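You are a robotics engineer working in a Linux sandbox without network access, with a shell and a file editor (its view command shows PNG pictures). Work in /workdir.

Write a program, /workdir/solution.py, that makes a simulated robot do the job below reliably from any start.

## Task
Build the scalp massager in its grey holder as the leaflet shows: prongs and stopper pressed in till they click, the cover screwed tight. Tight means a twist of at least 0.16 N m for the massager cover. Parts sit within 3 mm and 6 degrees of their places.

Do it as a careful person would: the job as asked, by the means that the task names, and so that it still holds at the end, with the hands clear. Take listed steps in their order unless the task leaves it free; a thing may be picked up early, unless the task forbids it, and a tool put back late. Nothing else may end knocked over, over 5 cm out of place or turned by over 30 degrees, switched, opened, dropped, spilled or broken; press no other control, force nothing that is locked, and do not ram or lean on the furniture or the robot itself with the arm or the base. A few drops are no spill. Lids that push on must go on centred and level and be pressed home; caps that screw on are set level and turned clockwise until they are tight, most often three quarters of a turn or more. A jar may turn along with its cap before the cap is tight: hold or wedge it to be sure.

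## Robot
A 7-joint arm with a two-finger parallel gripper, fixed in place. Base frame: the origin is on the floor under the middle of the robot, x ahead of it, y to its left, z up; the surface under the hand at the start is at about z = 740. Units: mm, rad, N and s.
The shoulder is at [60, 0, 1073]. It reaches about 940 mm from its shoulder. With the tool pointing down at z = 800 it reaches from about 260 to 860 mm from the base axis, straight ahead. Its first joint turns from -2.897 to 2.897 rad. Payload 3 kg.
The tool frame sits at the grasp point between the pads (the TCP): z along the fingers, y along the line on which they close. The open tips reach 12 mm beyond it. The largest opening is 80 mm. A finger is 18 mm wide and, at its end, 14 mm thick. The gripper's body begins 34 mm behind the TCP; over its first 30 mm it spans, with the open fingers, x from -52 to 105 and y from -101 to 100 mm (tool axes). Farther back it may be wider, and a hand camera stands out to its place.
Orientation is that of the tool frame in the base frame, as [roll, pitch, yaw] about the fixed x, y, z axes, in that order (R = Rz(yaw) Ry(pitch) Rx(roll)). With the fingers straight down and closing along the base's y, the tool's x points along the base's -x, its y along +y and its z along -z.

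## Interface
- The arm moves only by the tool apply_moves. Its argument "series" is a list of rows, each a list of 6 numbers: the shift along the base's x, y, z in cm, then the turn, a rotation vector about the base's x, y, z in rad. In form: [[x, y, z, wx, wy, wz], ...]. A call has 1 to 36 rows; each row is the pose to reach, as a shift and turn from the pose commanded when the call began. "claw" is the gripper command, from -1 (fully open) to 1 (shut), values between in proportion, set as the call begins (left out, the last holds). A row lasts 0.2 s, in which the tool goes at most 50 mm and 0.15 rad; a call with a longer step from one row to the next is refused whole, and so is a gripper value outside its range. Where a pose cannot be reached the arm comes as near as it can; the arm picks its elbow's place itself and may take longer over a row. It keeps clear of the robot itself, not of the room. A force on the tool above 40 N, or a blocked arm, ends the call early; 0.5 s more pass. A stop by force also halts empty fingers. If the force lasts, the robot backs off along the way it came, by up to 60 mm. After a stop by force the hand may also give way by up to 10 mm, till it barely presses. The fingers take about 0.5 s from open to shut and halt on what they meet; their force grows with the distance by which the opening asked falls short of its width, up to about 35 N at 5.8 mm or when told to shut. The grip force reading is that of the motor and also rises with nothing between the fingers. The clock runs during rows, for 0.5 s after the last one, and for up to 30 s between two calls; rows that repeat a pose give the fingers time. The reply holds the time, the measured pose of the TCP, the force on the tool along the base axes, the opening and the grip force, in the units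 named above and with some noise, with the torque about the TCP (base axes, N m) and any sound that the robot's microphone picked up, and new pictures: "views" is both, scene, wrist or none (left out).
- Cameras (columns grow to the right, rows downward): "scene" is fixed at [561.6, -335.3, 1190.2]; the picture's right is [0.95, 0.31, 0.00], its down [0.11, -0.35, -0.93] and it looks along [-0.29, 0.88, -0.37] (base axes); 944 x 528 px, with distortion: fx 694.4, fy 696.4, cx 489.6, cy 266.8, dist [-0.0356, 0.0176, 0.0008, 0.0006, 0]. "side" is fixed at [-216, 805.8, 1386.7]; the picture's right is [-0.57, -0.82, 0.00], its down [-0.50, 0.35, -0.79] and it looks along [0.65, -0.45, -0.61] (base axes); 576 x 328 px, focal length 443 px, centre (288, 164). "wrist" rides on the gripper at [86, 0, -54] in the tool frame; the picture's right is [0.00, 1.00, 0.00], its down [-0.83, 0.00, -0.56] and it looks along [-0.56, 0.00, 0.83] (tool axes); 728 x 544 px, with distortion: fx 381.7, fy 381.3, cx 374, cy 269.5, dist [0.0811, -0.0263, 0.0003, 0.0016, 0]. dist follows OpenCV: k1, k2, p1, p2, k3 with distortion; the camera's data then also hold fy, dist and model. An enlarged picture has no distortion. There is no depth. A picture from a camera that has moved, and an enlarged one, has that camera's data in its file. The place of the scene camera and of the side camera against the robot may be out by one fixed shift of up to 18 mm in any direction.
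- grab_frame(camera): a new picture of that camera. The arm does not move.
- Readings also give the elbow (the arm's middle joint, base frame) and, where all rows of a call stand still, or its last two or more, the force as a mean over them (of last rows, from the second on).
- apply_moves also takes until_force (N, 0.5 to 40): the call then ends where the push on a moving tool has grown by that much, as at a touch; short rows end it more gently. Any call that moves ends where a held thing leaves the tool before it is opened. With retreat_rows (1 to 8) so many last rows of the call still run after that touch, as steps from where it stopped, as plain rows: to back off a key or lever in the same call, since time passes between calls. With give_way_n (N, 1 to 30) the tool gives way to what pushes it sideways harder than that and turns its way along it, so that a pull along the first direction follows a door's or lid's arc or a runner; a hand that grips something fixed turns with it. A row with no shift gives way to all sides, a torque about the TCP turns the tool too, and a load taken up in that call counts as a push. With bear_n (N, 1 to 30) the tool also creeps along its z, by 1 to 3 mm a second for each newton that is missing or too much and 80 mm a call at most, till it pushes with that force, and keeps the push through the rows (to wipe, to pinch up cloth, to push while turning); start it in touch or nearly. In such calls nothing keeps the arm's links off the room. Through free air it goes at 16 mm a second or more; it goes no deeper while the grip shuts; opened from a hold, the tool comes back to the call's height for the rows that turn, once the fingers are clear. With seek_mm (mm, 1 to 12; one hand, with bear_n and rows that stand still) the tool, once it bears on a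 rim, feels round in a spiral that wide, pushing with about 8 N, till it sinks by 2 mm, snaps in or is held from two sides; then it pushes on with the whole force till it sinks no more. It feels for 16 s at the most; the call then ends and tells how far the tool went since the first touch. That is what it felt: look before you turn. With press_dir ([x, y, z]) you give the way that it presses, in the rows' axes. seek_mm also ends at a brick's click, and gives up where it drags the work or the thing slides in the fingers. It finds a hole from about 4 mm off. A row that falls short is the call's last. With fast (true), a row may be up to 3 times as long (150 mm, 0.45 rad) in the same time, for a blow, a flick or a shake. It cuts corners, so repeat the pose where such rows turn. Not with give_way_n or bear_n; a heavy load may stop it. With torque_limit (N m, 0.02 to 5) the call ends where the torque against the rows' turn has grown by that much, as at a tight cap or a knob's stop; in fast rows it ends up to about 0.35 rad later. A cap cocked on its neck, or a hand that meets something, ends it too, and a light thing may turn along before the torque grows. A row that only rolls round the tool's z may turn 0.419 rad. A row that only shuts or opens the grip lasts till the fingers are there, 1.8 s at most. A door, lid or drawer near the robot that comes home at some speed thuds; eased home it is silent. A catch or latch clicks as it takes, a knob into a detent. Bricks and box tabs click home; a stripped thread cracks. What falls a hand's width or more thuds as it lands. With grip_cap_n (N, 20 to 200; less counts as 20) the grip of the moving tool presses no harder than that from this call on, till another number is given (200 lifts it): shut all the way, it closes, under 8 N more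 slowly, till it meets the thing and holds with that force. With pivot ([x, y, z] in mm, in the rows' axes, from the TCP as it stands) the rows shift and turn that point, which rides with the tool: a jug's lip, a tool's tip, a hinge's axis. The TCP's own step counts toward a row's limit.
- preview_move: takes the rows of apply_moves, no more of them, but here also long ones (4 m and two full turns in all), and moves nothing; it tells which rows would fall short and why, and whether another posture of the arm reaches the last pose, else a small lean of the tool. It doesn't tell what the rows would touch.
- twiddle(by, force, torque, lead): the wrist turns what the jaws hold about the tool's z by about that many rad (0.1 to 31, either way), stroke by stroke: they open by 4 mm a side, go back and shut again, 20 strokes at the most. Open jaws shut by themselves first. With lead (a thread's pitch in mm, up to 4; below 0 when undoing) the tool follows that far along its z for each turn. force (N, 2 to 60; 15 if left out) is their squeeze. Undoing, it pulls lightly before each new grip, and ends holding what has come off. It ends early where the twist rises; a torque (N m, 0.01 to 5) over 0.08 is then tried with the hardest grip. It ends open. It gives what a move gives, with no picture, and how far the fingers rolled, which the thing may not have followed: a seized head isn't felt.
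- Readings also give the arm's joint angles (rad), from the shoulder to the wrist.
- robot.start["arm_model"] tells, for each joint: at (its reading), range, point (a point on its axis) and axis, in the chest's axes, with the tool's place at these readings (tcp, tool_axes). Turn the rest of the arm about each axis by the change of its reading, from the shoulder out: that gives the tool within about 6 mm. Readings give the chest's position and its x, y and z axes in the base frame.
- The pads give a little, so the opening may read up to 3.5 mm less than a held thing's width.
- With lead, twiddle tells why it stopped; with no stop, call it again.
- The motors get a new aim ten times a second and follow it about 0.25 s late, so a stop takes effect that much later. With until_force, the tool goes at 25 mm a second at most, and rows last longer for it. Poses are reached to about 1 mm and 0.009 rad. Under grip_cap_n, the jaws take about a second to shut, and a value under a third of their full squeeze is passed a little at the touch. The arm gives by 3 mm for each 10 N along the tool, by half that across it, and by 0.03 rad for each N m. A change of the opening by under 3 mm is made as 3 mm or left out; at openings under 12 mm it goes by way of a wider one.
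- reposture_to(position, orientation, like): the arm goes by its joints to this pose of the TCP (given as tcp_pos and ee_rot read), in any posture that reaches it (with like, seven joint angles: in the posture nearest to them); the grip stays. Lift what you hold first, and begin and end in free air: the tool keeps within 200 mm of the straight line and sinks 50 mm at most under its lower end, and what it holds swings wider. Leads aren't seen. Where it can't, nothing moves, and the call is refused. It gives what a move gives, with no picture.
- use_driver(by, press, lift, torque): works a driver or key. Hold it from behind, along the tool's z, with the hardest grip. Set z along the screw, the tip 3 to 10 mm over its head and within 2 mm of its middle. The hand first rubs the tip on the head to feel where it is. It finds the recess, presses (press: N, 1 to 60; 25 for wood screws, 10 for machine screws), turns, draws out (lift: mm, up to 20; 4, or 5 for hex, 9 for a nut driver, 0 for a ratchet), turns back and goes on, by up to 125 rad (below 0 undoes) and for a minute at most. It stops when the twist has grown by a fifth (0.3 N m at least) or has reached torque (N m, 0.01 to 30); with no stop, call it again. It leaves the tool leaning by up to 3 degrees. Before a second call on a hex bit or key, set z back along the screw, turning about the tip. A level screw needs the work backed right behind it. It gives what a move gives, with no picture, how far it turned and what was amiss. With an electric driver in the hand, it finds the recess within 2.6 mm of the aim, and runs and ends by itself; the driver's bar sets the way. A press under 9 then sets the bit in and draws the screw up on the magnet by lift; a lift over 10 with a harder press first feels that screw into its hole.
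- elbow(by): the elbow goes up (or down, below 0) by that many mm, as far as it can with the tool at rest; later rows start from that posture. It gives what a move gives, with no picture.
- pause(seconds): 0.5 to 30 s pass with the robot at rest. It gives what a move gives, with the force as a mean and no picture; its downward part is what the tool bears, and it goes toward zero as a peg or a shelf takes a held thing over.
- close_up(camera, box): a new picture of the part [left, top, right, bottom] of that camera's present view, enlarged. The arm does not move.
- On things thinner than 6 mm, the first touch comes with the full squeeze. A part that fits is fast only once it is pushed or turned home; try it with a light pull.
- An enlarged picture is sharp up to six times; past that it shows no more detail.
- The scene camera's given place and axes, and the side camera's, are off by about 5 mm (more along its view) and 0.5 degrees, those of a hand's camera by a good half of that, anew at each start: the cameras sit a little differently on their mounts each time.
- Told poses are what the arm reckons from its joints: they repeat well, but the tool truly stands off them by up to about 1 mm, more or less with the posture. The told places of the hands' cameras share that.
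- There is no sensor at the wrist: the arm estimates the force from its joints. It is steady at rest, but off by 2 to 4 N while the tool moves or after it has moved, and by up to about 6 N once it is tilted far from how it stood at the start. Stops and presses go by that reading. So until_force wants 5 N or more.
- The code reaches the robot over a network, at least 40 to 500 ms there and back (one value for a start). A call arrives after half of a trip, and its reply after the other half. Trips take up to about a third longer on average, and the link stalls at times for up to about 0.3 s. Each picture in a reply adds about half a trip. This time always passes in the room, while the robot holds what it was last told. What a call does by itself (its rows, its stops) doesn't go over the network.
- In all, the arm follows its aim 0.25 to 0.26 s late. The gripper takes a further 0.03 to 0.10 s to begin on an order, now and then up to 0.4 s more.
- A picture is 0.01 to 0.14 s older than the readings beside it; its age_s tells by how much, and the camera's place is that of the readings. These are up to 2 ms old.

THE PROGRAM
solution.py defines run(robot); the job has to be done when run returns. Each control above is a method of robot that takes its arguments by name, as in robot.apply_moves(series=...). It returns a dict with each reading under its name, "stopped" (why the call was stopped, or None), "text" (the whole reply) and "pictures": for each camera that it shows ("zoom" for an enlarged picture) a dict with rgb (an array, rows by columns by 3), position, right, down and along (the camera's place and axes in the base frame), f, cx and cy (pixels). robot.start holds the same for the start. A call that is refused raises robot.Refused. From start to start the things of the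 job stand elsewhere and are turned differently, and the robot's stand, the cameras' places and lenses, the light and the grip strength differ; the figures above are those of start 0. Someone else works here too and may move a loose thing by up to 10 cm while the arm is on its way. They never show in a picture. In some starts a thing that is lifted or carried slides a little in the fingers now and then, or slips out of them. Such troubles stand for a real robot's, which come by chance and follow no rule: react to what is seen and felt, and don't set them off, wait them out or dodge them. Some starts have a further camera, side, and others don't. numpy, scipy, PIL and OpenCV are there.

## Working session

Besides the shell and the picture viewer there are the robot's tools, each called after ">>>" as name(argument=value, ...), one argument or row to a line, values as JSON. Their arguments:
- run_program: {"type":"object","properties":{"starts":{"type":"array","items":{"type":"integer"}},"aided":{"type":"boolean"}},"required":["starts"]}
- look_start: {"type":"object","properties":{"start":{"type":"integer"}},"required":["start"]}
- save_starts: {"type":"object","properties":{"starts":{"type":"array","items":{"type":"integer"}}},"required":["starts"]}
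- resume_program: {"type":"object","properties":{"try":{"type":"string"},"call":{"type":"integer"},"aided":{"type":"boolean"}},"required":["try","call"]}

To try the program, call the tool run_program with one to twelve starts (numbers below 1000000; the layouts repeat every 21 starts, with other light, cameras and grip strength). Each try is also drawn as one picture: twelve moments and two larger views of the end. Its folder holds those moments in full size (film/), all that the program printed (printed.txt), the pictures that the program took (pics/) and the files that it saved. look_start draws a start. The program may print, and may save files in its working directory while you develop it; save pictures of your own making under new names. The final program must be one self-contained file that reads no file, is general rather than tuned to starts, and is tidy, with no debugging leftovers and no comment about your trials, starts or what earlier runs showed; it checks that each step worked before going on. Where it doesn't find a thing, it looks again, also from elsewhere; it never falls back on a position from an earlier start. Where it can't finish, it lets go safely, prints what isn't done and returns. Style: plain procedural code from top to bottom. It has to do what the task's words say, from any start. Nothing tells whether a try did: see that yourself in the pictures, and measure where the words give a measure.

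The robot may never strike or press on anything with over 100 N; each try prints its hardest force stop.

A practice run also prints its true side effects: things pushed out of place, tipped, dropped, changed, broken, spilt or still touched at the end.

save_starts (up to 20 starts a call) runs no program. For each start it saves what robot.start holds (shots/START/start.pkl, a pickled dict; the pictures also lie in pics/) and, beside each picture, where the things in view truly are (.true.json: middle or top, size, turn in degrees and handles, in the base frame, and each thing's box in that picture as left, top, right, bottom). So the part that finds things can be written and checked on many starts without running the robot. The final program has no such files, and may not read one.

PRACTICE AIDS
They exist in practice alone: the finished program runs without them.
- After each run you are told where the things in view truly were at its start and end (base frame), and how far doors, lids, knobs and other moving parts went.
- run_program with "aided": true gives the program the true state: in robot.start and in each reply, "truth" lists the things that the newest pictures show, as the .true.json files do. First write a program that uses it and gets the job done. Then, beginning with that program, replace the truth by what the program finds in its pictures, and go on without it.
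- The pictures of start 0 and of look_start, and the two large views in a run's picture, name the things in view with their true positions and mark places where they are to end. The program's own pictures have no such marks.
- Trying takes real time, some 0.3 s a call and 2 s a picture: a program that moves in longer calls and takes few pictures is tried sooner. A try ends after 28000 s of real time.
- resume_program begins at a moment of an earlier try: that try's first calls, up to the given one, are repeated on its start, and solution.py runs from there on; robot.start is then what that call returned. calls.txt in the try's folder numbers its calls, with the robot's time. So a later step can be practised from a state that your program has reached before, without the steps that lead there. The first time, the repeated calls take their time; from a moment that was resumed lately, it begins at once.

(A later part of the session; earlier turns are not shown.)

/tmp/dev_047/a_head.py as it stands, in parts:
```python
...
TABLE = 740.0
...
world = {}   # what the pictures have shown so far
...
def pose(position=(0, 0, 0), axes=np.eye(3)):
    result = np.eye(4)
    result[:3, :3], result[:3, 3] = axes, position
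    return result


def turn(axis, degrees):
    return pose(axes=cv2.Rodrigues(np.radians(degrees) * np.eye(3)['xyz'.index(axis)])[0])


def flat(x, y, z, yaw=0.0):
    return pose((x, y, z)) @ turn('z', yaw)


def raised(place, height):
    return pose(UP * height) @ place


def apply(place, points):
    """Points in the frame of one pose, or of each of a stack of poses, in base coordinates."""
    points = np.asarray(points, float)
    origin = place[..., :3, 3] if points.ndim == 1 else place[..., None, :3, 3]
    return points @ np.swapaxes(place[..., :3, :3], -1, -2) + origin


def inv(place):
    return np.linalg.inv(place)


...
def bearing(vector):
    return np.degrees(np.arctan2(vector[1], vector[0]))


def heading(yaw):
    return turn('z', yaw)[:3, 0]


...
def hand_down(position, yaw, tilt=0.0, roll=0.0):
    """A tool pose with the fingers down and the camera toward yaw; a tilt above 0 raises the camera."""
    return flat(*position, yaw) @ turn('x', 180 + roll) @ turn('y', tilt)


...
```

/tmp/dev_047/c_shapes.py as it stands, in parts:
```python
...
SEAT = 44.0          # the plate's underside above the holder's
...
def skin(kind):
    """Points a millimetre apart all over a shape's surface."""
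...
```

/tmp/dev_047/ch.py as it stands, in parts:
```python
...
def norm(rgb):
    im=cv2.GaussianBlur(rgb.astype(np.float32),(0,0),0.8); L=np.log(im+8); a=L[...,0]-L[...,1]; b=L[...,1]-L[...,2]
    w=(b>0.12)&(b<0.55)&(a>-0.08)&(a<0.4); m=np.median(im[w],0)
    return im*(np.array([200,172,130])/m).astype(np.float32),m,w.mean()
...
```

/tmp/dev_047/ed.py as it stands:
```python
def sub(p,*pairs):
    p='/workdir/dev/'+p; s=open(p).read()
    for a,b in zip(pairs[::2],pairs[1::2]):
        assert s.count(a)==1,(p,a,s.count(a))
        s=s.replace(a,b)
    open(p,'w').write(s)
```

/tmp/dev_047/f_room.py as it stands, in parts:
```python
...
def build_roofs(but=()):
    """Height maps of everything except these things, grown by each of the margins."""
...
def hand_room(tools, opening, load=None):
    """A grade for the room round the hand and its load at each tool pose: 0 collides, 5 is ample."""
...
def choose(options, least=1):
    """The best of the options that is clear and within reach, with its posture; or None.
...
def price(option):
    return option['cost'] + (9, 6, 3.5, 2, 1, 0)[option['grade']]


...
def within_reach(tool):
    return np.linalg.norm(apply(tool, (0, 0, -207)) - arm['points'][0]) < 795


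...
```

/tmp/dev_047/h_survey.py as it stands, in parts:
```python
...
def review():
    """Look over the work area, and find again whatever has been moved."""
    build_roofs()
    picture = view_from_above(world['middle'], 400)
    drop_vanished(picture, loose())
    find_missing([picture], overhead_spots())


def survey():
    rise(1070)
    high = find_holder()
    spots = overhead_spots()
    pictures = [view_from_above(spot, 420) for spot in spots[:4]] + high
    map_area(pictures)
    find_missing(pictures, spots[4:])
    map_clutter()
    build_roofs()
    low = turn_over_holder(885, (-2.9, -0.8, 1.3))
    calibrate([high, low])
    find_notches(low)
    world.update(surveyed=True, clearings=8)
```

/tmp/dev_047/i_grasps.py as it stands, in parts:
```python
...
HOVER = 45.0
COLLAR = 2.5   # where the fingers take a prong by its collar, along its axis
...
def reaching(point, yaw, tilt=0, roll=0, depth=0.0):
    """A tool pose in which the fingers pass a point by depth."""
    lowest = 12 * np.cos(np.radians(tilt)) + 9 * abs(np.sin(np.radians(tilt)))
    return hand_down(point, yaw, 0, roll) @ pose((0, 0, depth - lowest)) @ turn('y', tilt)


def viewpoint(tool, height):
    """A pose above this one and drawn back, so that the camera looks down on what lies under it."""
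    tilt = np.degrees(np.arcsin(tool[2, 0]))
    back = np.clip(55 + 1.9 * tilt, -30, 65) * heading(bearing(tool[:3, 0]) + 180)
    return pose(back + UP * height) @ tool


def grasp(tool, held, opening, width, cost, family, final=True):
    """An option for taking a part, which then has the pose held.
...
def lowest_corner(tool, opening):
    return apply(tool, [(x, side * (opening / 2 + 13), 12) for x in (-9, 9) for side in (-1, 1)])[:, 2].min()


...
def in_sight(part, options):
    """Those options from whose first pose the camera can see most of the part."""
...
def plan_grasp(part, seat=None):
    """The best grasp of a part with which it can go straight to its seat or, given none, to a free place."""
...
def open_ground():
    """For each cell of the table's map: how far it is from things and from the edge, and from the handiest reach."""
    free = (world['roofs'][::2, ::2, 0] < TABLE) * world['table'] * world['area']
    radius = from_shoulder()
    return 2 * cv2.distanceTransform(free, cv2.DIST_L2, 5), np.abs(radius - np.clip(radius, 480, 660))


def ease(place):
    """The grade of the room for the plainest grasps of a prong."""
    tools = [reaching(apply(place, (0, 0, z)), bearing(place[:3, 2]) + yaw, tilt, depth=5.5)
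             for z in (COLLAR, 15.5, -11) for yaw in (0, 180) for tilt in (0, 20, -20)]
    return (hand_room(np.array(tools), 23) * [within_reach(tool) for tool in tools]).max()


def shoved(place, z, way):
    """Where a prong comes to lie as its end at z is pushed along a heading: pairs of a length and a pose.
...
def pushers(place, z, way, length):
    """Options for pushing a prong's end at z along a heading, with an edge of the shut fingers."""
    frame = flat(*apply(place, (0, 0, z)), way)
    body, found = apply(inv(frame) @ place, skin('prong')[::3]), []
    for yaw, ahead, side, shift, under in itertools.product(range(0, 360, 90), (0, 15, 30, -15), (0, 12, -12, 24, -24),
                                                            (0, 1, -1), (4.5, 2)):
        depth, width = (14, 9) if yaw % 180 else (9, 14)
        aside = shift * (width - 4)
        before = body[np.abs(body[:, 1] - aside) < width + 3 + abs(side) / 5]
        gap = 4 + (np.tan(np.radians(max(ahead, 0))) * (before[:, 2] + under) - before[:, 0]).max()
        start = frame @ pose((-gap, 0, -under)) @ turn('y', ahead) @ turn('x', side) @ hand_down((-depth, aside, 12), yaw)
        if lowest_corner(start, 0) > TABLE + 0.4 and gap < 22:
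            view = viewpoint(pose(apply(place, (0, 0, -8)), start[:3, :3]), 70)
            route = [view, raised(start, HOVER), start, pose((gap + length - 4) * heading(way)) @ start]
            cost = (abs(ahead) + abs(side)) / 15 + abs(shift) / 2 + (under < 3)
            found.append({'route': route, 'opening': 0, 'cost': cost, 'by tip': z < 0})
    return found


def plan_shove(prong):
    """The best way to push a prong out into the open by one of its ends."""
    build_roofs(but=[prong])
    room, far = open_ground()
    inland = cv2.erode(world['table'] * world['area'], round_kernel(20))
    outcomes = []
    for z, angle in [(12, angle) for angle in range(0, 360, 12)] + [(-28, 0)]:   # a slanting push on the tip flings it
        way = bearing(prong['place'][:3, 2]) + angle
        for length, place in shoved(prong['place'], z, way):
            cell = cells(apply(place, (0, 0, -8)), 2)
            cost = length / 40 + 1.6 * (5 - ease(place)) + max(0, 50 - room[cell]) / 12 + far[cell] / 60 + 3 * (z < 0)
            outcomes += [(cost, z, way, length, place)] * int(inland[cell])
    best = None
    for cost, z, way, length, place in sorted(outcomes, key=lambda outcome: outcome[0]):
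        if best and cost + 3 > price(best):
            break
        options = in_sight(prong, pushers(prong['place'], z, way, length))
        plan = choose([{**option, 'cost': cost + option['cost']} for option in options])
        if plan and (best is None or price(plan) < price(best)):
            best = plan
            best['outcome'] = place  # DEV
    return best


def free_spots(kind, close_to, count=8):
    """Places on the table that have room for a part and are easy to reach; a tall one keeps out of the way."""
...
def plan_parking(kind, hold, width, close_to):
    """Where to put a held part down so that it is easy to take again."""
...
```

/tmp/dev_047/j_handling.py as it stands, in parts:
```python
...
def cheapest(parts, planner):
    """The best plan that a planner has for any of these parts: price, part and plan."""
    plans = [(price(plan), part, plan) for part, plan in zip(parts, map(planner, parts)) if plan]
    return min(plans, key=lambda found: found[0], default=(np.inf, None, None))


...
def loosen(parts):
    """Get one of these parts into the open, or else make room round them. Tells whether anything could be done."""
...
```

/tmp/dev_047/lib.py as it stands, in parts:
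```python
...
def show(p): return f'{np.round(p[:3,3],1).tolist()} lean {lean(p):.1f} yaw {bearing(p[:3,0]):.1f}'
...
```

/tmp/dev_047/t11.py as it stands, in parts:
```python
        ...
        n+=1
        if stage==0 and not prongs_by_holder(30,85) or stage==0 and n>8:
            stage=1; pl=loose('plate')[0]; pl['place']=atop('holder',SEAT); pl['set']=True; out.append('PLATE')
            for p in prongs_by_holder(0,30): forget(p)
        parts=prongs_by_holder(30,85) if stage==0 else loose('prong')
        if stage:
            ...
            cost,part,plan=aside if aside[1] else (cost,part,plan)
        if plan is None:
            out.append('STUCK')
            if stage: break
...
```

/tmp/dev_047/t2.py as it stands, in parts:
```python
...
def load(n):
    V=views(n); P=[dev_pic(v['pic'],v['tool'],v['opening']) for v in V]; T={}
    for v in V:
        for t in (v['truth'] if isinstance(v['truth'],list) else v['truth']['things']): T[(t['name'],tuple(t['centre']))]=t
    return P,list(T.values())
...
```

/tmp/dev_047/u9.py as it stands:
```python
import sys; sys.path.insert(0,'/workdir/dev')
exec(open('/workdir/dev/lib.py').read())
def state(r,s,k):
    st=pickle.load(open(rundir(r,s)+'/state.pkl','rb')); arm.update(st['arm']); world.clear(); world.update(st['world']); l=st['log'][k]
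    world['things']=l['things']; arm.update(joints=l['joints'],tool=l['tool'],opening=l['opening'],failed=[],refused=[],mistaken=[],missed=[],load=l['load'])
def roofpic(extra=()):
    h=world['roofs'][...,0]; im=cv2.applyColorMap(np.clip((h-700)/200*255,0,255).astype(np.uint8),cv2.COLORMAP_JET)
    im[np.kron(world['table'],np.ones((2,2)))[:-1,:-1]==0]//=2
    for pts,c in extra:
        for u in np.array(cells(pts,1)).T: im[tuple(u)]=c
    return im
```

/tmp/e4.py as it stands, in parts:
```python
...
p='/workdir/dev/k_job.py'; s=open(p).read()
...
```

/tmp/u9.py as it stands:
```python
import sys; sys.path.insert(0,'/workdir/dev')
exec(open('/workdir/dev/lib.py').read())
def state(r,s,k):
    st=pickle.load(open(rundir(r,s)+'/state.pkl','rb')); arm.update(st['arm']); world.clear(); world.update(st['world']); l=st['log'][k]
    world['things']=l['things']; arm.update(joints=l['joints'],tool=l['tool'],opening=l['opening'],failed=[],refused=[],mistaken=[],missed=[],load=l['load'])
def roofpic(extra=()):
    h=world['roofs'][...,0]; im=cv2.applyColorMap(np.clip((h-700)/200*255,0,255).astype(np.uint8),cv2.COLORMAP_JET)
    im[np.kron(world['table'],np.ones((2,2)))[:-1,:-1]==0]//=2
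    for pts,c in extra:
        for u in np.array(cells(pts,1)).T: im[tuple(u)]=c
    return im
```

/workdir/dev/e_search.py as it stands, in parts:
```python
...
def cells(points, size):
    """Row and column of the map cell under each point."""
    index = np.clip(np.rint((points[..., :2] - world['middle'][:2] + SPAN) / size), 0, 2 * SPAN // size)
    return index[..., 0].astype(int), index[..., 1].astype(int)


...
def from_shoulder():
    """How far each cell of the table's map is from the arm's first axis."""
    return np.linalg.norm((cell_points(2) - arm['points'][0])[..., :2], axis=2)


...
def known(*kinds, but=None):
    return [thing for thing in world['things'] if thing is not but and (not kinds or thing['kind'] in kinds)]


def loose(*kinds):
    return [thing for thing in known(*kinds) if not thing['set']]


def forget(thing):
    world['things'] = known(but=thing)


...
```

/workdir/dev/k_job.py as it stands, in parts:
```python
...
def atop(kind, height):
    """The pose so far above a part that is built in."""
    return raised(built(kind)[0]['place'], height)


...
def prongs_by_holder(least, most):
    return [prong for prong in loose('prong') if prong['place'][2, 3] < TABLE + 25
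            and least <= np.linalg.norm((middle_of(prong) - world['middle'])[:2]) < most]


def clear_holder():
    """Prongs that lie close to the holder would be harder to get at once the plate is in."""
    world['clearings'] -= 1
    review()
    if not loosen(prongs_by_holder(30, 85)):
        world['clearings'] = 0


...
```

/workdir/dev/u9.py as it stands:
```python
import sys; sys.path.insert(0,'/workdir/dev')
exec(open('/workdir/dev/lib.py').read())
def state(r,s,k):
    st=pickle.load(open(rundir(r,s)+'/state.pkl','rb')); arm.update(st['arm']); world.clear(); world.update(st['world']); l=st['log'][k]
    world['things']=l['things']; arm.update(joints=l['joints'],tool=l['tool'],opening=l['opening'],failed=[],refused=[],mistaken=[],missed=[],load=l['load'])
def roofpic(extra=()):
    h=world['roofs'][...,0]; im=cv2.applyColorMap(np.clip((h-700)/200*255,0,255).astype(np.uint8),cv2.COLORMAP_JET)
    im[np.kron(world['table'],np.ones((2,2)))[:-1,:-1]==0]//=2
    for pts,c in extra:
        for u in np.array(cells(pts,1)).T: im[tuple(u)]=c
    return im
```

View /tmp/a1.png

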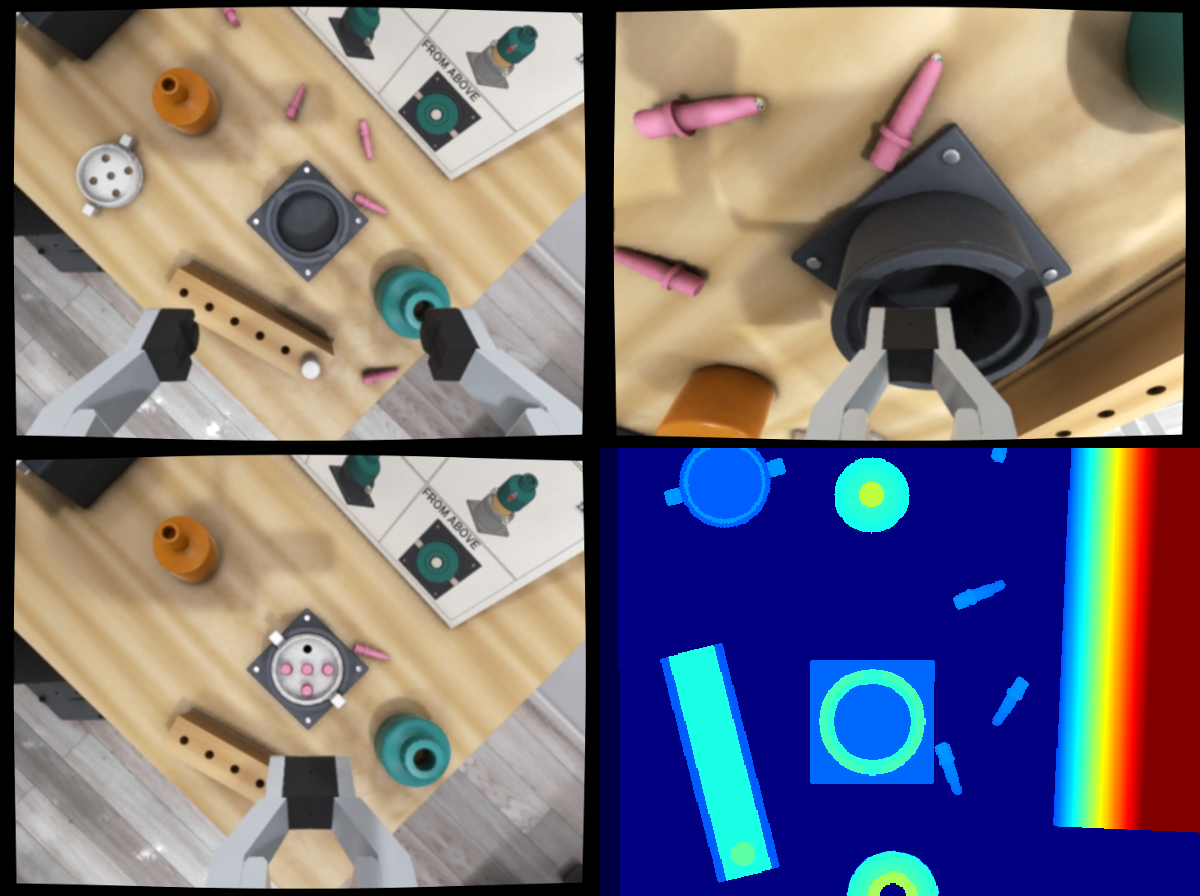

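```bash
cd /workdir && cat > /tmp/a2.py <<'E'
exec(open('/workdir/dev/u9.py').read())
def pushers2(place, z, way, length):
    frame = flat(*apply(place, (0, 0, z)), way)
    body, found = apply(inv(frame) @ place, skin('prong')[::3]), []
    for yaw, ahead, side, shift, under in itertools.product(range(0, 360, 90), (0, 8, 15, 22, 30, 40, -10,-20), (0, 8,-8, 16, -16, 24, -24, 32,-32),(0, 1, -1), (4.5, 2)):
        depth, width = (14, 9) if yaw % 180 else (9, 14)
        aside = shift * (width - 4)
        before = body[np.abs(body[:, 1] - aside) < width + 3 + abs(side) / 5]
        gap = 4 + (np.tan(np.radians(max(ahead, 0))) * (before[:, 2] + under) - before[:, 0]).max()
        start = frame @ pose((-gap, 0, -under)) @ turn('y', ahead) @ turn('x', side) @ hand_down((-depth, aside, 12), yaw)
        if lowest_corner(start, 0) > TABLE + 0.4 and gap < 22:
            view = viewpoint(pose(apply(place, (0, 0, -8)), start[:3, :3]), 70)
            route = [view, raised(start, HOVER), start, pose((gap + length - 4) * heading(way)) @ start]
            cost = (abs(ahead) + abs(side)) / 15 + abs(shift) / 2 + (under < 3)
            found.append({'route': route, 'opening': 0, 'cost': cost, 'by tip': z < 0,'par':(yaw,ahead,side,shift,under)})
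    return found
for k in (12,16):
    state(47,75,k); pr=min(loose('prong'),key=lambda t:np.linalg.norm(t['place'][:2,3]-(615,578))); print(show(pr['place']))
    if len(sys.argv)>1: forget(loose('cover')[0])
    build_roofs(but=[pr])
    for z,ang in [(-28,0),(-28,-12),(-28,12)]+[(12,a) for a in range(-90,91,18)]:
        way=bearing(pr['place'][:3,2])+ang
        for L in (20,50):
            o=pushers2(pr['place'],z,way,L)
            g=hand_room(np.array([x['route'][2] for x in o]),0) if o else np.zeros(0); wr=np.array([within_reach(x['route'][2]) for x in o])
            b=choose([{**x,'route':x['route'][1:]} for x in o]); b2=choose(in_sight(pr,o)) if b else None
            print(z,ang,round(way),L,len(o),'clear',(g>0).sum(),'reach',wr.sum(),'both',((g>0)&wr).sum(),b and (b['par'],b['grade']),b2 and (b2['par'],b2['grade']),flush=True)
            if not b: break
E
python3 /tmp/a2.py
```

```text
[617.2, 578.0, 747.0] lean 83.1 yaw -161.3
-28 0 -161 20 240 clear 15 reach 130 both 2 None None
-28 -12 -173 20 240 clear 51 reach 118 both 3 None None
-28 12 -149 20 240 clear 3 reach 140 both 0 None None
12 -90 -251 20 1050 clear 0 reach 372 both 0 None None
12 -72 -233 20 1050 clear 18 reach 436 both 0 None None
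12 -54 -215 20 558 clear 20 reach 208 both 0 ((90, 0, 0, 1, 2), np.int64(1)) ((270, 0, 0, 1, 2), np.int64(1))
12 -54 -215 50 558 clear 20 reach 208 both 0 ((90, 0, 0, 1, 2), np.int64(1)) ((270, 0, 0, 1, 2), np.int64(1))
12 -36 -197 20 50 clear 0 reach 32 both 0 None NoneTraceback (most recent call last):
  File "/tmp/a2.py", line 27, in <module>
    print(z,ang,round(way),L,len(o),'clear',(g>0).sum(),'reach',wr.sum(),'both',((g>0)&wr).sum(),b and (b['par'],b['grade']),b2 and (b2['par'],b2['grade']),flush=True)
                                                                                 ~~~~~^~~
TypeError: ufunc 'bitwise_and' not supported for the input types, and the inputs could not be safely coerced to any supported types according to the casting rule ''safe''
```

```bash
cd /workdir && sed -i 's/o=pushers2(pr\[.place.\],z,way,L)/o=pushers2(pr["place"],z,way,L)\n            if not o: break/' /tmp/a2.py && sed -i '2i def within_reach(tool): return np.linalg.norm(apply(tool, (0, 0, -207)) - arm["points"][0]) < 806' /tmp/a2.py && python3 /tmp/a2.py | sed 's/np.int64//g' ; echo no cover; python3 /tmp/a2.py 1 | sed 's/np.int64//g' | grep -v "None None"
```

```text
[617.2, 578.0, 747.0] lean 83.1 yaw -161.3
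-28 0 -161 20 240 clear 15 reach 148 both 4 None None
-28 -12 -173 20 240 clear 51 reach 134 both 9 None None
-28 12 -149 20 240 clear 3 reach 158 both 1 None None
12 -90 -251 20 1050 clear 0 reach 434 both 0 None None
12 -72 -233 20 1050 clear 18 reach 514 both 10 ((90, 0, 0, 0, 2), (1)) ((270, 0, 0, 0, 2), (1))
12 -72 -233 50 1050 clear 18 reach 514 both 10 ((90, 0, 0, 0, 2), (1)) None
12 -54 -215 20 558 clear 20 reach 264 both 10 ((90, 0, 0, 1, 2), (1)) ((270, 0, 0, 1, 2), (1))
12 -54 -215 50 558 clear 20 reach 264 both 10 ((90, 0, 0, 1, 2), (1)) ((270, 0, 0, 1, 2), (1))
12 -36 -197 20 50 clear 0 reach 40 both 0 None None
12 36 -125 20 42 clear 12 reach 28 both 4 None None
12 54 -107 20 562 clear 39 reach 364 both 22 None None
12 72 -89 20 1050 clear 124 reach 692 both 61 None None
12 90 -71 20 1050 clear 131 reach 630 both 32 None None
[556.7, 638.7, 747.0] lean 83.1 yaw 147.2
-28 0 147 20 240 clear 24 reach 84 both 9 None None
-28 -12 135 20 240 clear 27 reach 70 both 14 None None
-28 12 159 20 240 clear 23 reach 118 both 6 ((90, 22, 0, 1, 2), (3)) None
-28 12 159 50 240 clear 23 reach 118 both 6 ((90, 22, 0, 1, 2), (1)) None
12 -90 57 20 1050 clear 84 reach 188 both 46 ((180, -10, 8, 1, 4.5), (2)) None
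12 -90 57 50 1050 clear 84 reach 188 both 46 None None
12 -72 75 20 1050 clear 143 reach 208 both 53 ((180, -10, 0, 1, 4.5), (4)) ((180, -10, -8, 0, 2), (3))
12 -72 75 50 1050 clear 143 reach 208 both 53 None None
12 -54 93 20 558 clear 57 reach 122 both 16 ((180, 0, -8, 1, 4.5), (2)) None
12 -54 93 50 558 clear 57 reach 122 both 16 None None
12 -36 111 20 50 clear 9 reach 14 both 5 None None
12 36 183 20 42 clear 8 reach 14 both 3 ((90, 22, 0, -1, 4.5), (2)) None
12 36 183 50 42 clear 8 reach 14 both 3 ((90, 22, 0, -1, 4.5), (2)) None
12 54 201 20 562 clear 43 reach 362 both 39 ((90, 15, 0, 1, 4.5), (3)) ((90, 15, 0, 0, 4.5), (2))
12 54 201 50 562 clear 43 reach 362 both 39 ((90, 15, 0, 1, 4.5), (3)) ((90, 15, 0, 0, 4.5), (2))
12 72 219 20 1050 clear 41 reach 694 both 41 ((270, 22, -16, 0, 2), (2)) ((270, 22, -16, 0, 2), (2))
12 72 219 50 1050 clear 41 reach 694 both 41 ((270, 22, -16, 0, 2), (2)) ((270, 22, -16, 0, 2), (2))
12 90 237 20 1050 clear 84 reach 708 both 75 ((0, 15, -8, 1, 2), (3)) ((0, 15, -8, 1, 2), (3))
12 90 237 50 1050 clear 84 reach 708 both 75 None None
no cover
[617.2, 578.0, 747.0] lean 83.1 yaw -161.3
12 -72 -233 20 1050 clear 18 reach 514 both 10 ((90, 0, 0, 0, 2), (1)) ((270, 0, 0, 0, 2), (1))
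12 -72 -233 50 1050 clear 18 reach 514 both 10 ((90, 0, 0, 0, 2), (1)) None
12 -54 -215 20 558 clear 32 reach 264 both 14 ((90, 0, 0, 0, 2), (1)) ((270, 0, 0, 0, 2), (1))
12 -54 -215 50 558 clear 32 reach 264 both 14 ((90, 0, 0, 0, 2), (1)) ((270, 0, 0, 0, 2), (1))
[556.7, 638.7, 747.0] lean 83.1 yaw 147.2
-28 12 159 20 240 clear 23 reach 118 both 6 ((90, 22, 0, 1, 2), (3)) None
-28 12 159 50 240 clear 23 reach 118 both 6 ((90, 22, 0, 1, 2), (1)) None
12 -90 57 20 1050 clear 84 reach 188 both 46 ((180, -10, 8, 1, 4.5), (2)) None
12 -72 75 20 1050 clear 143 reach 208 both 53 ((180, -10, 0, 1, 4.5), (4)) ((180, -10, -8, 0, 2), (3))
12 -54 93 20 558 clear 57 reach 122 both 16 ((180, 0, -8, 1, 4.5), (2)) None
12 36 183 20 42 clear 8 reach 14 both 3 ((90, 22, 0, -1, 4.5), (2)) None
12 36 183 50 42 clear 8 reach 14 both 3 ((90, 22, 0, -1, 4.5), (2)) None
12 54 201 20 562 clear 43 reach 362 both 39 ((90, 15, 0, 1, 4.5), (3)) ((90, 15, 0, 0, 4.5), (2))
12 54 201 50 562 clear 43 reach 362 both 39 ((90, 15, 0, 1, 4.5), (3)) ((90, 15, 0, 0, 4.5), (2))
12 72 219 20 1050 clear 41 reach 694 both 41 ((270, 22, -16, 0, 2), (2)) ((270, 22, -16, 0, 2), (2))
12 72 219 50 1050 clear 41 reach 694 both 41 ((270, 22, -16, 0, 2), (2)) ((270, 22, -16, 0, 2), (2))
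12 90 237 20 1050 clear 84 reach 708 both 75 ((0, 15, -8, 1, 2), (3)) ((0, 15, -8, 1, 2), (3))
```

```bash
cd /workdir && python3 - <<'E'
s=open('/tmp/a2.py').read()
s=s[:s.index('for k in (12,16)')]
s+='''
for S in [(617,578,-161),(614,585,154),(595,580,-166),(583,577,-155),(605,599,-167),(600,595,150),(570,590,-170),(600,610,-170)]:
    state(47,75,12); pr=min(loose('prong'),key=lambda t:np.linalg.norm(t['place'][:2,3]-(615,578))); pr['place']=flat(S[0],S[1],747,S[2])@turn('y',83.1)
    forget(min(loose('prong'),key=lambda t:np.linalg.norm(t['place'][:2,3]-(556,638))))
    g=plan_grasp(pr); print(S,'grasp',g and (g['family'],g['grade'],round(price(g),1)),end=' ')
    build_roofs(but=[pr]); print('ease',ease(pr['place']))
    for z,ang in [(-28,0),(-28,-12),(-28,12)]+[(12,a) for a in range(-90,181,18)]+[(0,a*s) for a in (66,78,90,102,114) for s in (1,-1)]:
        way=bearing(pr['place'][:3,2])+ang
        o=pushers2(pr['place'],z,way,30)
        if z==0: o=[x for x in o if x['par'][3]==0]
        if not o: continue
        b=choose([{**x,'route':x['route'][1:]} for x in o]); b2=choose(in_sight(pr,o)) if b else None
        if b: print('   ',z,ang,round(way%360),b and (b['par'],b['grade']),b2 and (b2['par'],b2['grade']),flush=True)
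'''
open('/tmp/a3.py','w').write(s)
E
time python3 /tmp/a3.py | sed 's/np.int64//g; s/, /,/g'
```

```text
(617,578,-161) grasp None ease 0
    12 -72 127 ((90,0,0,0,2),(1)) ((270,0,0,0,2),(1))
    12 -54 145 ((90,0,0,1,2),(1)) ((270,0,0,1,2),(1))
    12 108 307 ((270,0,0,0,2),(1)) ((90,0,0,0,2),(1))
    12 126 325 ((270,0,0,0,2),(1)) ((90,0,0,0,2),(1))
    12 144 343 ((270,0,0,0,2),(1)) ((90,0,0,-1,2),(1))
    12 162 1 ((270,0,0,-1,2),(1)) None
(614,585,154) grasp None ease 0
    -28 0 154 ((90,22,-8,-1,2),(2)) ((90,22,-8,-1,2),(2))
    -28 -12 142 ((90,15,-8,-1,2),(1)) None
    -28 12 166 ((90,22,0,-1,2),(2)) ((270,22,0,-1,2),(2))
    12 36 190 ((90,15,0,-1,2),(4)) ((90,15,0,-1,4.5),(3))
    12 54 208 ((90,22,16,0,2),(3)) ((90,15,8,-1,4.5),(2))
    12 162 316 ((90,0,8,1,4.5),(2)) ((90,0,8,1,4.5),(2))
    12 180 334 ((270,-10,0,0,2),(3)) ((90,0,8,0,4.5),(2))
(595,580,-166) grasp None ease 0
    -28 0 194 ((90,15,0,-1,2),(1)) ((90,15,0,-1,2),(1))
    -28 -12 182 ((90,15,0,0,2),(3)) ((90,15,0,0,2),(3))
    12 -54 140 ((90,0,0,-1,2),(1)) ((270,0,0,-1,2),(1))
    12 -36 158 ((90,0,0,1,2),(1)) ((270,0,0,1,2),(1))
    12 126 320 ((270,0,0,1,2),(1)) ((90,0,0,1,2),(1))
    12 144 338 ((270,0,0,0,2),(1)) ((90,0,0,0,2),(1))
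    12 162 356 ((270,0,0,1,4.5),(2)) ((90,-10,0,1,2),(2))
    12 180 14 ((270,0,0,0,2),(1)) ((90,0,0,0,2),(1))
(583,577,-155) grasp None ease 0
    -28 -12 193 ((90,15,0,-1,2),(3)) ((90,15,0,-1,2),(3))
    12 144 349 ((270,0,0,0,2),(1)) ((90,0,0,0,2),(1))
    12 162 7 ((270,0,0,0,2),(1)) ((90,0,0,0,2),(1))
    12 180 25 ((270,0,0,0,2),(1)) ((90,0,0,0,2),(1))
(605,599,-167) grasp ((-1,0),(1),9.7) ease 0
    -28 0 193 ((90,22,0,0,2),(2)) ((90,22,0,0,2),(2))
    -28 -12 181 ((90,22,0,1,2),(3)) None
    12 -90 103 ((180,15,-24,-1,4.5),(2)) None
    12 -54 139 ((90,15,0,1,2),(3)) ((270,15,0,1,2),(3))
    12 -36 157 ((90,15,0,1,2),(4)) ((270,8,0,1,2),(3))
    12 54 247 ((0,8,8,-1,2),(1)) None
    12 72 265 ((0,0,8,-1,4.5),(2)) None
    12 90 283 ((0,-10,16,1,2),(2)) None
    12 126 319 ((270,0,0,-1,4.5),(2)) ((90,0,0,-1,4.5),(2))
    12 144 337 ((270,-10,0,0,2),(4)) ((90,0,8,1,2),(3))
    12 162 355 ((270,-10,0,0,2),(4)) ((90,-10,0,-1,2),(3))
    12 180 13 ((270,-10,0,0,2),(4)) ((90,0,8,0,4.5),(2))
    0 66 259 ((0,8,8,0,4.5),(1)) None
    0 78 271 ((0,0,16,0,2),(2)) None
(600,595,150) grasp ((1,24),(3),9.7) ease 0
    -28 0 150 ((90,15,-8,-1,2),(1)) None
    -28 12 162 ((90,22,0,-1,2),(3)) ((270,22,0,0,2),(2))
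    12 -90 60 ((0,-10,-24,-1,2),(2)) ((0,-10,-24,-1,2),(2))
    12 -72 78 ((180,0,-16,0,2),(2)) None
    12 36 186 ((90,15,0,-1,4.5),(4)) None
    12 54 204 ((90,15,0,-1,4.5),(4)) ((90,15,0,-1,4.5),(4))
    12 72 222 ((90,15,16,0,4.5),(3)) ((90,15,16,0,4.5),(3))
    12 90 240 ((0,8,8,0,2),(2)) ((180,8,8,0,2),(2))
    12 108 258 ((0,0,16,1,4.5),(3)) ((0,8,8,0,2),(1))
    12 126 276 ((0,0,8,0,4.5),(3)) ((0,0,24,1,4.5),(3))
    12 144 294 ((0,-10,16,1,2),(1)) ((0,-10,16,1,2),(1))
    12 180 330 ((270,-10,0,0,2),(4)) ((90,0,8,1,2),(3))
    0 66 216 ((90,22,16,0,2),(2)) ((90,22,16,0,2),(2))
    0 114 264 ((0,0,16,0,2),(2)) None
(570,590,-170) grasp ('lengthwise',(4),6.0) ease 0
    -28 0 190 ((90,8,0,0,2),(4)) ((90,8,0,0,2),(4))
    -28 -12 178 ((90,8,0,0,2),(4)) ((90,15,0,0,2),(3))
    -28 12 202 ((90,15,8,0,2),(4)) ((90,15,8,0,2),(4))
    12 -90 100 ((180,8,0,1,2),(2)) ((0,0,0,1,2),(1))
    12 36 226 ((270,8,0,-1,2),(1)) ((270,8,0,-1,2),(1))
    12 54 244 ((0,0,0,-1,2),(1)) ((0,8,8,-1,2),(1))
    12 72 262 ((0,0,0,0,2),(1)) None
    12 90 280 ((0,0,0,0,2),(1)) ((0,0,8,1,2),(1))
    12 108 298 ((0,0,0,0,2),(1)) ((180,0,0,0,2),(1))
    12 126 316 ((270,0,0,1,2),(1)) ((180,0,0,1,2),(1))
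    12 144 334 ((270,-10,0,0,2),(2)) ((90,-10,0,0,2),(2))
    12 162 352 ((270,0,0,1,4.5),(4)) ((90,0,0,0,4.5),(3))
    12 180 10 ((270,0,0,0,4.5),(4)) ((90,0,0,0,4.5),(4))
(600,610,-170) grasp None ease 0
    -28 0 190 ((90,22,0,1,2),(3)) None
    -28 12 202 ((90,22,0,0,2),(2)) ((90,22,0,0,2),(2))
    12 -90 100 ((180,0,-8,0,4.5),(3)) ((180,0,-24,-1,4.5),(3))
    12 -72 118 ((180,15,-16,0,2),(1)) None
    12 -54 136 ((270,0,-8,0,4.5),(2)) ((270,0,-8,0,4.5),(2))
    12 -36 154 ((90,15,0,1,4.5),(4)) None
    12 54 244 ((0,8,8,-1,2),(2)) None
    12 72 262 ((0,8,8,0,2),(2)) None
    12 90 280 ((0,0,8,0,4.5),(4)) ((0,0,24,1,4.5),(3))
    12 108 298 ((0,-10,16,1,2),(2)) ((0,-10,24,1,2),(1))
    12 126 316 ((90,0,8,0,4.5),(2)) ((90,0,8,0,4.5),(2))
    12 144 334 ((270,-10,0,-1,2),(4)) ((90,0,8,0,4.5),(2))
    12 162 352 ((270,-10,0,0,2),(4)) ((90,0,8,0,4.5),(2))
    12 180 10 ((270,-10,0,0,2),(4)) ((270,-10,8,0,2),(2))
    0 78 268 ((0,8,8,0,2),(2)) None
    0 -78 112 ((180,8,-16,0,2),(1)) None
    0 90 280 ((0,0,16,0,2),(4)) ((0,8,16,0,2),(2))
    0 -90 100 ((180,0,-16,0,2),(3)) None
    0 -102 88 ((180,0,-16,0,2),(4)) None
real	2m15.269s
user	2m17.193s
sys	0m0.180s
```

```bash
cd /workdir && python3 - <<'E'
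exec(open('/workdir/dev/ed.py').read())
sub('f_room.py', "arm['points'][0]) < 795", "arm['points'][0]) < 806")
sub('i_grasps.py', """    for yaw, ahead, side, shift, under in itertools.product(range(0, 360, 90), (0, 15, 30, -15), (0, 12, -12, 24, -24),
                                                            (0, 1, -1), (4.5, 2)):
""", """    leans = itertools.product((0, 8, 15, 22, 30, -10), range(-24, 25, 8))
    for (ahead, side), yaw, shift, under in itertools.product(leans, range(0, 360, 90), (0, 1, -1), (4.5, 2)):
""",
"""    for z, angle in [(12, angle) for angle in range(0, 360, 12)] + [(-28, 0)]:   # a slanting push on the tip flings it
""","""    pushes = [(12, angle) for angle in range(0, 360, 12)]
    pushes += [(-28, angle) for angle in (0, 10, -10)]   # a more slanting push on the tip would fling it
    for z, angle in pushes:
""",
"far[cell] / 60 + 3 * (z < 0)", "far[cell] / 45 + 3 * (z < 0)",
"/ 15 + abs(shift) / 2 + (under < 3)", "/ 15 + abs(shift) + (under < 3)")
E
(for s in 0 1; do SEED=$s python3 dev/t11.py 047_start75; done) & (python3 dev/t11.py 047_start54 047_start59 047_start50); wait
```

```text
047_start75 12 push(-24,36)c21 PLATE in pr(-1,0)c3 in prlengthwisec5 in push(48,21)c11 pr(-1,-28)c6 in STUCK 111
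047_start54 12 push(-24,21)c21 push(-36,21)c23 PLATE in pr(-1,0)c3 in prlengthwisec5 in push(36,37)c12 pr(-1,-28)c5 in STUCK 153
047_start59 17 PLATE pr(-1,0)c3 in pr(1,0)c4 in prlengthwisec7 in push(-24,66)c4 pr(1,0)c3 in push(24,81)c11 prlengthwisec8 in 44
047_start75 12 push(-24,36)c21 PLATE in pr(-1,0)c3 in prlengthwisec5 in push(48,21)c11 pr(-1,-28)c6 in STUCK 117
047_start50 8 push(24,21)c15 push(48,21)c16 PLATE in in pr(1,0)c2 in push(-96,38)c7 pr(-1,-14)c3 in pr(1,0)c8 in 161
```

```bash
cd /workdir && python3 - <<'E'
s=open('/workdir/dev/t11.py').read()
s=s.replace("out.append('STUCK')","out.append('STUCK'+str([show(p['place']) for p in parts])); pickle.dump(world['things'],open('/tmp/stuck.pkl','wb'))")
open('/workdir/dev/t11.py','w').write(s)
E
python3 dev/t11.py 047_start75; cat > /tmp/a4.py <<'E'
exec(open('/workdir/dev/u9.py').read())
state(47,75,12); world['things']=pickle.load(open('/tmp/stuck.pkl','rb')); pr=loose('prong')[0]
for variant in ('all','noplate','nocover'):
    world['things']=pickle.load(open('/tmp/stuck.pkl','rb')); pr=loose('prong')[0]
    if variant=='noplate': world['things']=[t for t in known() if not (t['set'] and t['kind'] in('plate','prong'))]
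    if variant=='nocover': forget(loose('cover')[0])
    g=plan_grasp(pr); print(variant,'grasp',g and (g['family'],g['grade'],round(price(g),1)))
    build_roofs(but=[pr])
    for z,ang in [(-28,0),(-28,-10),(-28,10)]+[(12,a) for a in range(-90,181,24)]:
        way=bearing(pr['place'][:3,2])+ang
        o=pushers(pr['place'],z,way,30)
        if not o: continue
        b=choose([{**x,'route':x['route'][1:]} for x in o]); b2=choose(in_sight(pr,o)) if b else None; b3=choose(o) if b and not b2 else None
        if b: print('   ',z,ang,round(way%360),b and (round(b['cost'],1),b['grade']),b2 and (round(b2['cost'],1),b2['grade']),b3 and 'sight', len(shoved(pr['place'],z,way)),flush=True)
E
python3 /tmp/a4.py | sed 's/np.int64//g; s/, /,/g'
```

```text
047_start75 12 push(-24,36)c21 PLATE in pr(-1,0)c3 in prlengthwisec5 in push(48,21)c11 pr(-1,-28)c6 in STUCK['[647.3, 574.9, 747.0] lean 83.1 yaw -157.5'] 102
all grasp None
noplate grasp ((-1,12),(2),7.2)
    12 -90 113 (2.5,(1)) (2.5,(1)) None 2
    12 -66 137 (2.5,(1)) (2.5,(1)) None 2
    12 -42 161 (3.0,(1)) (3.5,(1)) None 2
    12 102 305 (2.5,(1)) (2.5,(1)) None 2
nocover grasp None
```

```bash
cd /workdir && python3 - <<'E'
exec(open('/workdir/dev/ed.py').read())
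sub('i_grasps.py', '''    """For each cell of the table's map: how far it is from things and from the edge, and from the handiest reach."""
''','''    """For each cell of the table's map: how far it is from things and from the edge, and how awkward to reach."""
''',
"""    radius = from_shoulder()
    return 2 * cv2.distanceTransform(free, cv2.DIST_L2, 5), np.abs(radius - np.clip(radius, 480, 660))
""","""    far = np.interp(from_shoulder(), (0, 480, 660, 780, 1000), (480, 0, 0, 120, 1400))
    return 2 * cv2.distanceTransform(free, cv2.DIST_L2, 5), far
""")
sub('k_job.py', '''def clear_holder():
    """Prongs that lie close to the holder would be harder to get at once the plate is in."""
    world['clearings'] -= 1
    review()
    if not loosen(prongs_by_holder(30, 85)):
        world['clearings'] = 0
''','''def hemmed_in():
    """The prongs by the holder that would be hard to get at once the plate is in."""
    plate = {'kind': 'plate', 'place': atop('holder', SEAT), 'set': True}
    world['things'].append(plate)
    further = [prong for prong in prongs_by_holder(85, 130) if cheapest([prong], plan_grasp)[0] > 7]
    forget(plate)
    return prongs_by_holder(30, 85) + further


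def clear_holder():
    world['clearings'] -= 1
    review()
    if not loosen(hemmed_in()):
        world['clearings'] = 0
''')
sub('h_survey.py','clearings=8','clearings=14')
s=open('/workdir/dev/t11.py').read()
s=s.replace("if stage==0 and not prongs_by_holder(30,85) or stage==0 and n>8:","parts=hemmed_in() if stage==0 else []\n        if stage==0 and not parts or stage==0 and n>14:").replace("parts=prongs_by_holder(30,85) if stage==0 else loose('prong')","parts=parts if stage==0 else loose('prong')").replace("n=9;","n=15;").replace("n<22","n<30")
open('/workdir/dev/t11.py','w').write(s)
E
(for s in 0 1 2; do SEED=$s python3 dev/t11.py 047_start75; done) & (python3 dev/t11.py 047_start54 047_start59 047_start50 047_start82 047_start64); wait
```

```text
047_start54 12 push(36,37)c15 push(120,42)c23 push(-120,46)c20 pushT(170,78)c13 PLATE in in pr(-1,0)c3 in prlengthwisec5 in pr(-1,-28)c5 in 142
047_start59 17 push(-48,37)c9 PLATE in pr(-1,0)c3 in pr(1,0)c4 in prlengthwisec7 in push(24,81)c11 prlengthwisec7 in 48
047_start75 12 push(48,21)c14 push(48,37)c14 push(120,42)c23 pr(-1,12)c7 push(-24,37)c12 push(-60,23)c8 push(-48,23)c8 push(120,27)c8 push(-108,25)c8 push(72,21)c8 push(-12,22)c7 push(-144,31)c7 push(-84,22)c7 push(72,21)c7 PLATE in in pr(-1,0)c3 in pr(1,0)c3 in prlengthwisec5 in 238
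047_start50 8 push(-84,36)c7 push(0,36)c11 PLATE in in pr(1,0)c2 in pr(1,0)c4 in pr(1,0)c5 in 100
047_start82 19 pr(1,0)c7 PLATE in in pr(-1,0)c3 in pr(1,0)c3 in pr(1,32)c10 in 27
047_start75 12 push(48,21)c14 push(36,22)c14 push(-24,25)c14 push(120,42)c23 pr(-1,-14)c8 pr(-1,24)c8 PLATE in in in pr(-1,0)c3 in prlengthwisec5 in 165
047_start64 1 pr(1,-14)c5 prlengthwisec6 co0c1 push(-12,83)c9 PLATE in pr(1,0)c2 in pr(1,0)c3 in prlengthwisec10 in 131
047_start75 12 push(48,21)c14 pr(-1,-14)c8 push(120,42)c23 pr(-1,12)c9 PLATE in in in pr(-1,0)c3 in prlengthwisec5 in 95
```

```bash
cd /workdir && cat > /tmp/a5.py <<'E'
exec(open('/workdir/dev/u9.py').read())
rng=np.random.default_rng(0)
state(47,75,12)
forget(min(loose('prong'),key=lambda t:np.linalg.norm(t['place'][:2,3]-(615,578))))
pr=min(loose('prong'),key=lambda t:np.linalg.norm(t['place'][:2,3]-(556,638)))
for i in range(25):
    pr['place']=flat(rng.uniform(520,620),rng.uniform(595,650),747,rng.uniform(0,360))@turn('y',83.1)
    t=time.time(); g=plan_grasp(pr); t=time.time()-t; build_roofs(but=[pr]); place=pr['place']
    tools = [reaching(apply(place, (0, 0, z)), bearing(place[:3, 2]) + yaw, tilt, depth=5.5) for z in (COLLAR, 15.5, -11) for yaw in (0, 180) for tilt in (0, 20, -20)]
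    t2=time.time(); c=choose([grasp(x,place,23,0,0,None) for x in tools]); t2=time.time()-t2
    print(show(place),'r',round(np.linalg.norm(place[:2,3]-(60,0))),'ease',ease(place),'true',c and c['grade'],'grasp',g and (g['family'],g['grade'],round(price(g),1)),round(t,1),round(t2,2))
E
python3 /tmp/a5.py | sed 's/np.int64//g; s/, /,/g; s/,747.0. lean 83.1//'
```

```text
[583.7,609.8 yaw 14.8 r 804 ease 0 true None grasp ('lengthwise',(4),6.0) 1.2 0.0
[521.7,639.7 yaw -31.4 r 789 ease 0 true None grasp ((1,24),(3),9.7) 0.7 0.0
[580.7,635.1 yaw -164.3 r 821 ease 0 true None grasp None 0.4 0.0
[613.5,639.9 yaw 1.0 r 846 ease 0 true None grasp None 0.4 0.0
[605.7,596.8 yaw -97.3 r 809 ease 2 true 2 grasp ((-1,0),(5),4.2) 0.6 0.05
[537.6,642.5 yaw -165.1 r 801 ease 0 true None grasp None 0.5 0.0
[550.0,618.2 yaw 10.2 r 789 ease 0 true None grasp ('lengthwise',(4),6.0) 0.7 0.0
[532.4,631.9 yaw -127.0 r 789 ease 0 true None grasp ((-1,0),(5),2.7) 0.6 0.0
[581.5,616.1 yaw -1.0 r 807 ease 0 true None grasp None 0.4 0.0
[618.1,632.7 yaw -125.8 r 844 ease 3 true 3 grasp ((1,12),(2),5.5) 0.8 0.03
[588.8,616.4 yaw 48.6 r 812 ease 3 true 3 grasp ((-1,-14),(2),5.7) 0.7 0.05
[592.1,623.9 yaw 111.7 r 820 ease 3 true 2 grasp ((-1,-28),(3),6.4) 0.7 0.04
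[568.6,643.9 yaw -23.7 r 821 ease 0 true None grasp None 0.3 0.0
[555.8,626.4 yaw 115.9 r 799 ease 4 true 4 grasp ((1,0),(4),3.9) 0.6 0.05
[579.4,613.6 yaw 141.0 r 804 ease 0 true None grasp ((-1,-14),(3),5.5) 0.6 0.0
[609.0,607.5 yaw -135.7 r 819 ease 0 true None grasp ((1,12),(2),7.4) 0.7 0.0
[528.4,640.8 yaw -76.6 r 794 ease 4 true 4 grasp ((1,24),(4),4.4) 1.0 0.06
[543.9,643.2 yaw 21.1 r 805 ease 0 true None grasp ('lengthwise',(3),8.3) 0.7 0.0
[553.6,603.3 yaw 162.1 r 779 ease 0 true None grasp ('lengthwise',(4),6.0) 0.8 0.0
[599.6,607.7 yaw 18.7 r 813 ease 0 true None grasp ((1,-14),(2),10.4) 0.7 0.0
[560.5,605.9 yaw 32.7 r 786 ease 0 true None grasp ('lengthwise',(4),6.0) 0.8 0.0
[578.0,611.4 yaw -118.1 r 801 ease 3 true 3 grasp ((-1,0),(3),3.0) 0.6 0.05
[540.0,646.8 yaw 131.4 r 805 ease 0 true None grasp ((-1,-14),(2),10.0) 1.2 0.0
[530.5,629.6 yaw -26.2 r 786 ease 0 true None grasp ('lengthwise',(4),6.0) 0.7 0.0
[564.0,647.5 yaw 180.0 r 821 ease 0 true None grasp None 0.4 0.0
```

```bash
cd /workdir && sed -i "s/        if plan is None:/        if os.environ.get('V'): print([show(p['place'])[:14] for p in parts], part and show(part['place']), round(cost,1), plan and 'outcome' in plan and (show(plan['outcome']),ease(plan['outcome'])), 'lift', round(cheapest(parts,plan_grasp)[0],1),flush=True)\n        if plan is None:/" dev/t11.py && V=1 SEED=0 timeout 330 python3 dev/t11.py 047_start75 | sed 's/np.int64//g; s/, /,/g; s/,747.0. lean 83.1//g'
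```

```text
['[617.2,578.0,','[556.7,638.7,'] [556.7,638.7 yaw 147.2 14.2 ('[566.8,638.6 yaw 118.2',(3)) lift inf
['[617.2,578.0,','[567.1,638.4,'] [567.1,638.4 yaw 122.1 13.6 ('[584.1,633.1 yaw 58.4',(4)) lift inf
['[617.2,578.0,'] [617.2,578.0 yaw -161.3 23.0 ('[593.8,588.2 yaw 150.9',(0)) lift inf
['[596.4,590.1,'] [596.4,590.1 yaw 146.7 7.4 False lift 7.4
['[584.3,632.1,'] [584.3,632.1 yaw 60.6 11.6 ('[560.2,614.2 yaw 60.6',(4)) lift inf
['[557.6,613.0,'] [557.6,613.0 yaw 60.8 7.6 ('[549.0,611.2 yaw 92.6',(4)) lift inf
['[544.3,610.8,'] [544.3,610.8 yaw 85.1 7.6 ('[538.2,602.8 yaw 114.1',(5)) lift inf
['[536.8,601.7,'] [536.8,601.7 yaw 112.2 8.1 ('[539.5,612.8 yaw 80.6',(4)) lift 9.8
['[540.4,614.9,'] [540.4,614.9 yaw 79.8 7.8 ('[534.1,622.8 yaw 113.8',(4)) lift inf
['[536.8,621.5,'] [536.8,621.5 yaw 115.9 7.7 ('[544.8,622.5 yaw 81.8',(4)) lift inf
['[546.6,622.6,'] [546.6,622.6 yaw 77.4 7.4 ('[538.2,609.7 yaw 66.9',(5)) lift inf
['[536.4,608.8,'] [536.4,608.8 yaw 68.2 6.7 ('[536.9,622.5 yaw 88.7',(4)) lift inf
['[534.8,622.0,'] [534.8,622.0 yaw 87.7 6.5 ('[526.8,623.0 yaw 122.8',(4)) lift inf
['[527.9,623.4,'] [527.9,623.4 yaw 124.9 7.4 ('[535.6,625.6 yaw 90.8',(4)) lift inf
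['[465.3,601.6,','[323.6,627.8,','[534.3,625.3,'] [465.3,601.6 yaw -68.3 2.7 False lift 2.7
['[323.6,627.8,','[534.3,625.3,'] [534.3,625.3 yaw 95.5 3.3 False lift 3.3
['[323.6,627.8,'] [323.6,627.8 yaw -12.1 5.0 False lift 5.0
047_start75 12 push(48,21)c14 push(48,37)c14 push(120,42)c23 pr(-1,12)c7 push(-24,37)c12 push(-60,23)c8 push(-48,23)c8 push(120,27)c8 push(-108,25)c8 push(72,21)c8 push(-12,22)c7 push(-144,31)c7 push(-84,22)c7 push(72,21)c7 PLATE in in pr(-1,0)c3 in pr(1,0)c3 in prlengthwisec5 in 256
```

```bash
cd /workdir && cat > /tmp/a6.py <<'E'
exec(open('/workdir/dev/u9.py').read())
state(47,75,12)
hard=min(loose('prong'),key=lambda t:np.linalg.norm(t['place'][:2,3]-(615,578)))
pr=min(loose('prong'),key=lambda t:np.linalg.norm(t['place'][:2,3]-(556,638)))
pr['place']=flat(536,608,747,68)@turn('y',83.1)
hard['place']=flat(596.4,590.1,747,146.7)@turn('y',83.1)
g=plan_grasp(hard); build_roofs(); pk=plan_parking('prong',g['hold'],g['width'],hard['place'][:3,3]); print(show(pk['place'])); hard['place']=pk['place']
build_roofs(); sp=free_spots('prong',pr['place'][:3,3]); print(np.round(sp))
room,far=open_ground(); print([round(room[cells(s,2)]) for s in sp])
im=roofpic([(np.array(sp)+d,(255,255,255)) for d in itertools.product((-1,0,1),(-1,0,1),[0])])
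cv2.imwrite('/tmp/a6.png',im[100:800,200:750])
E
python3 /tmp/a6.py
```

```text
[452.1, 327.6, 746.9] lean 83.0 yaw -120.0
[[454. 441. 740.]
 [464. 525. 740.]
 [292. 565. 740.]
 [222. 629. 740.]
 [176. 631. 740.]
 [396. 599. 740.]
 [ 90. 631. 740.]
 [290. 461. 740.]]
[72, 60, 64, 69, 70, 59, 74, 60]
```

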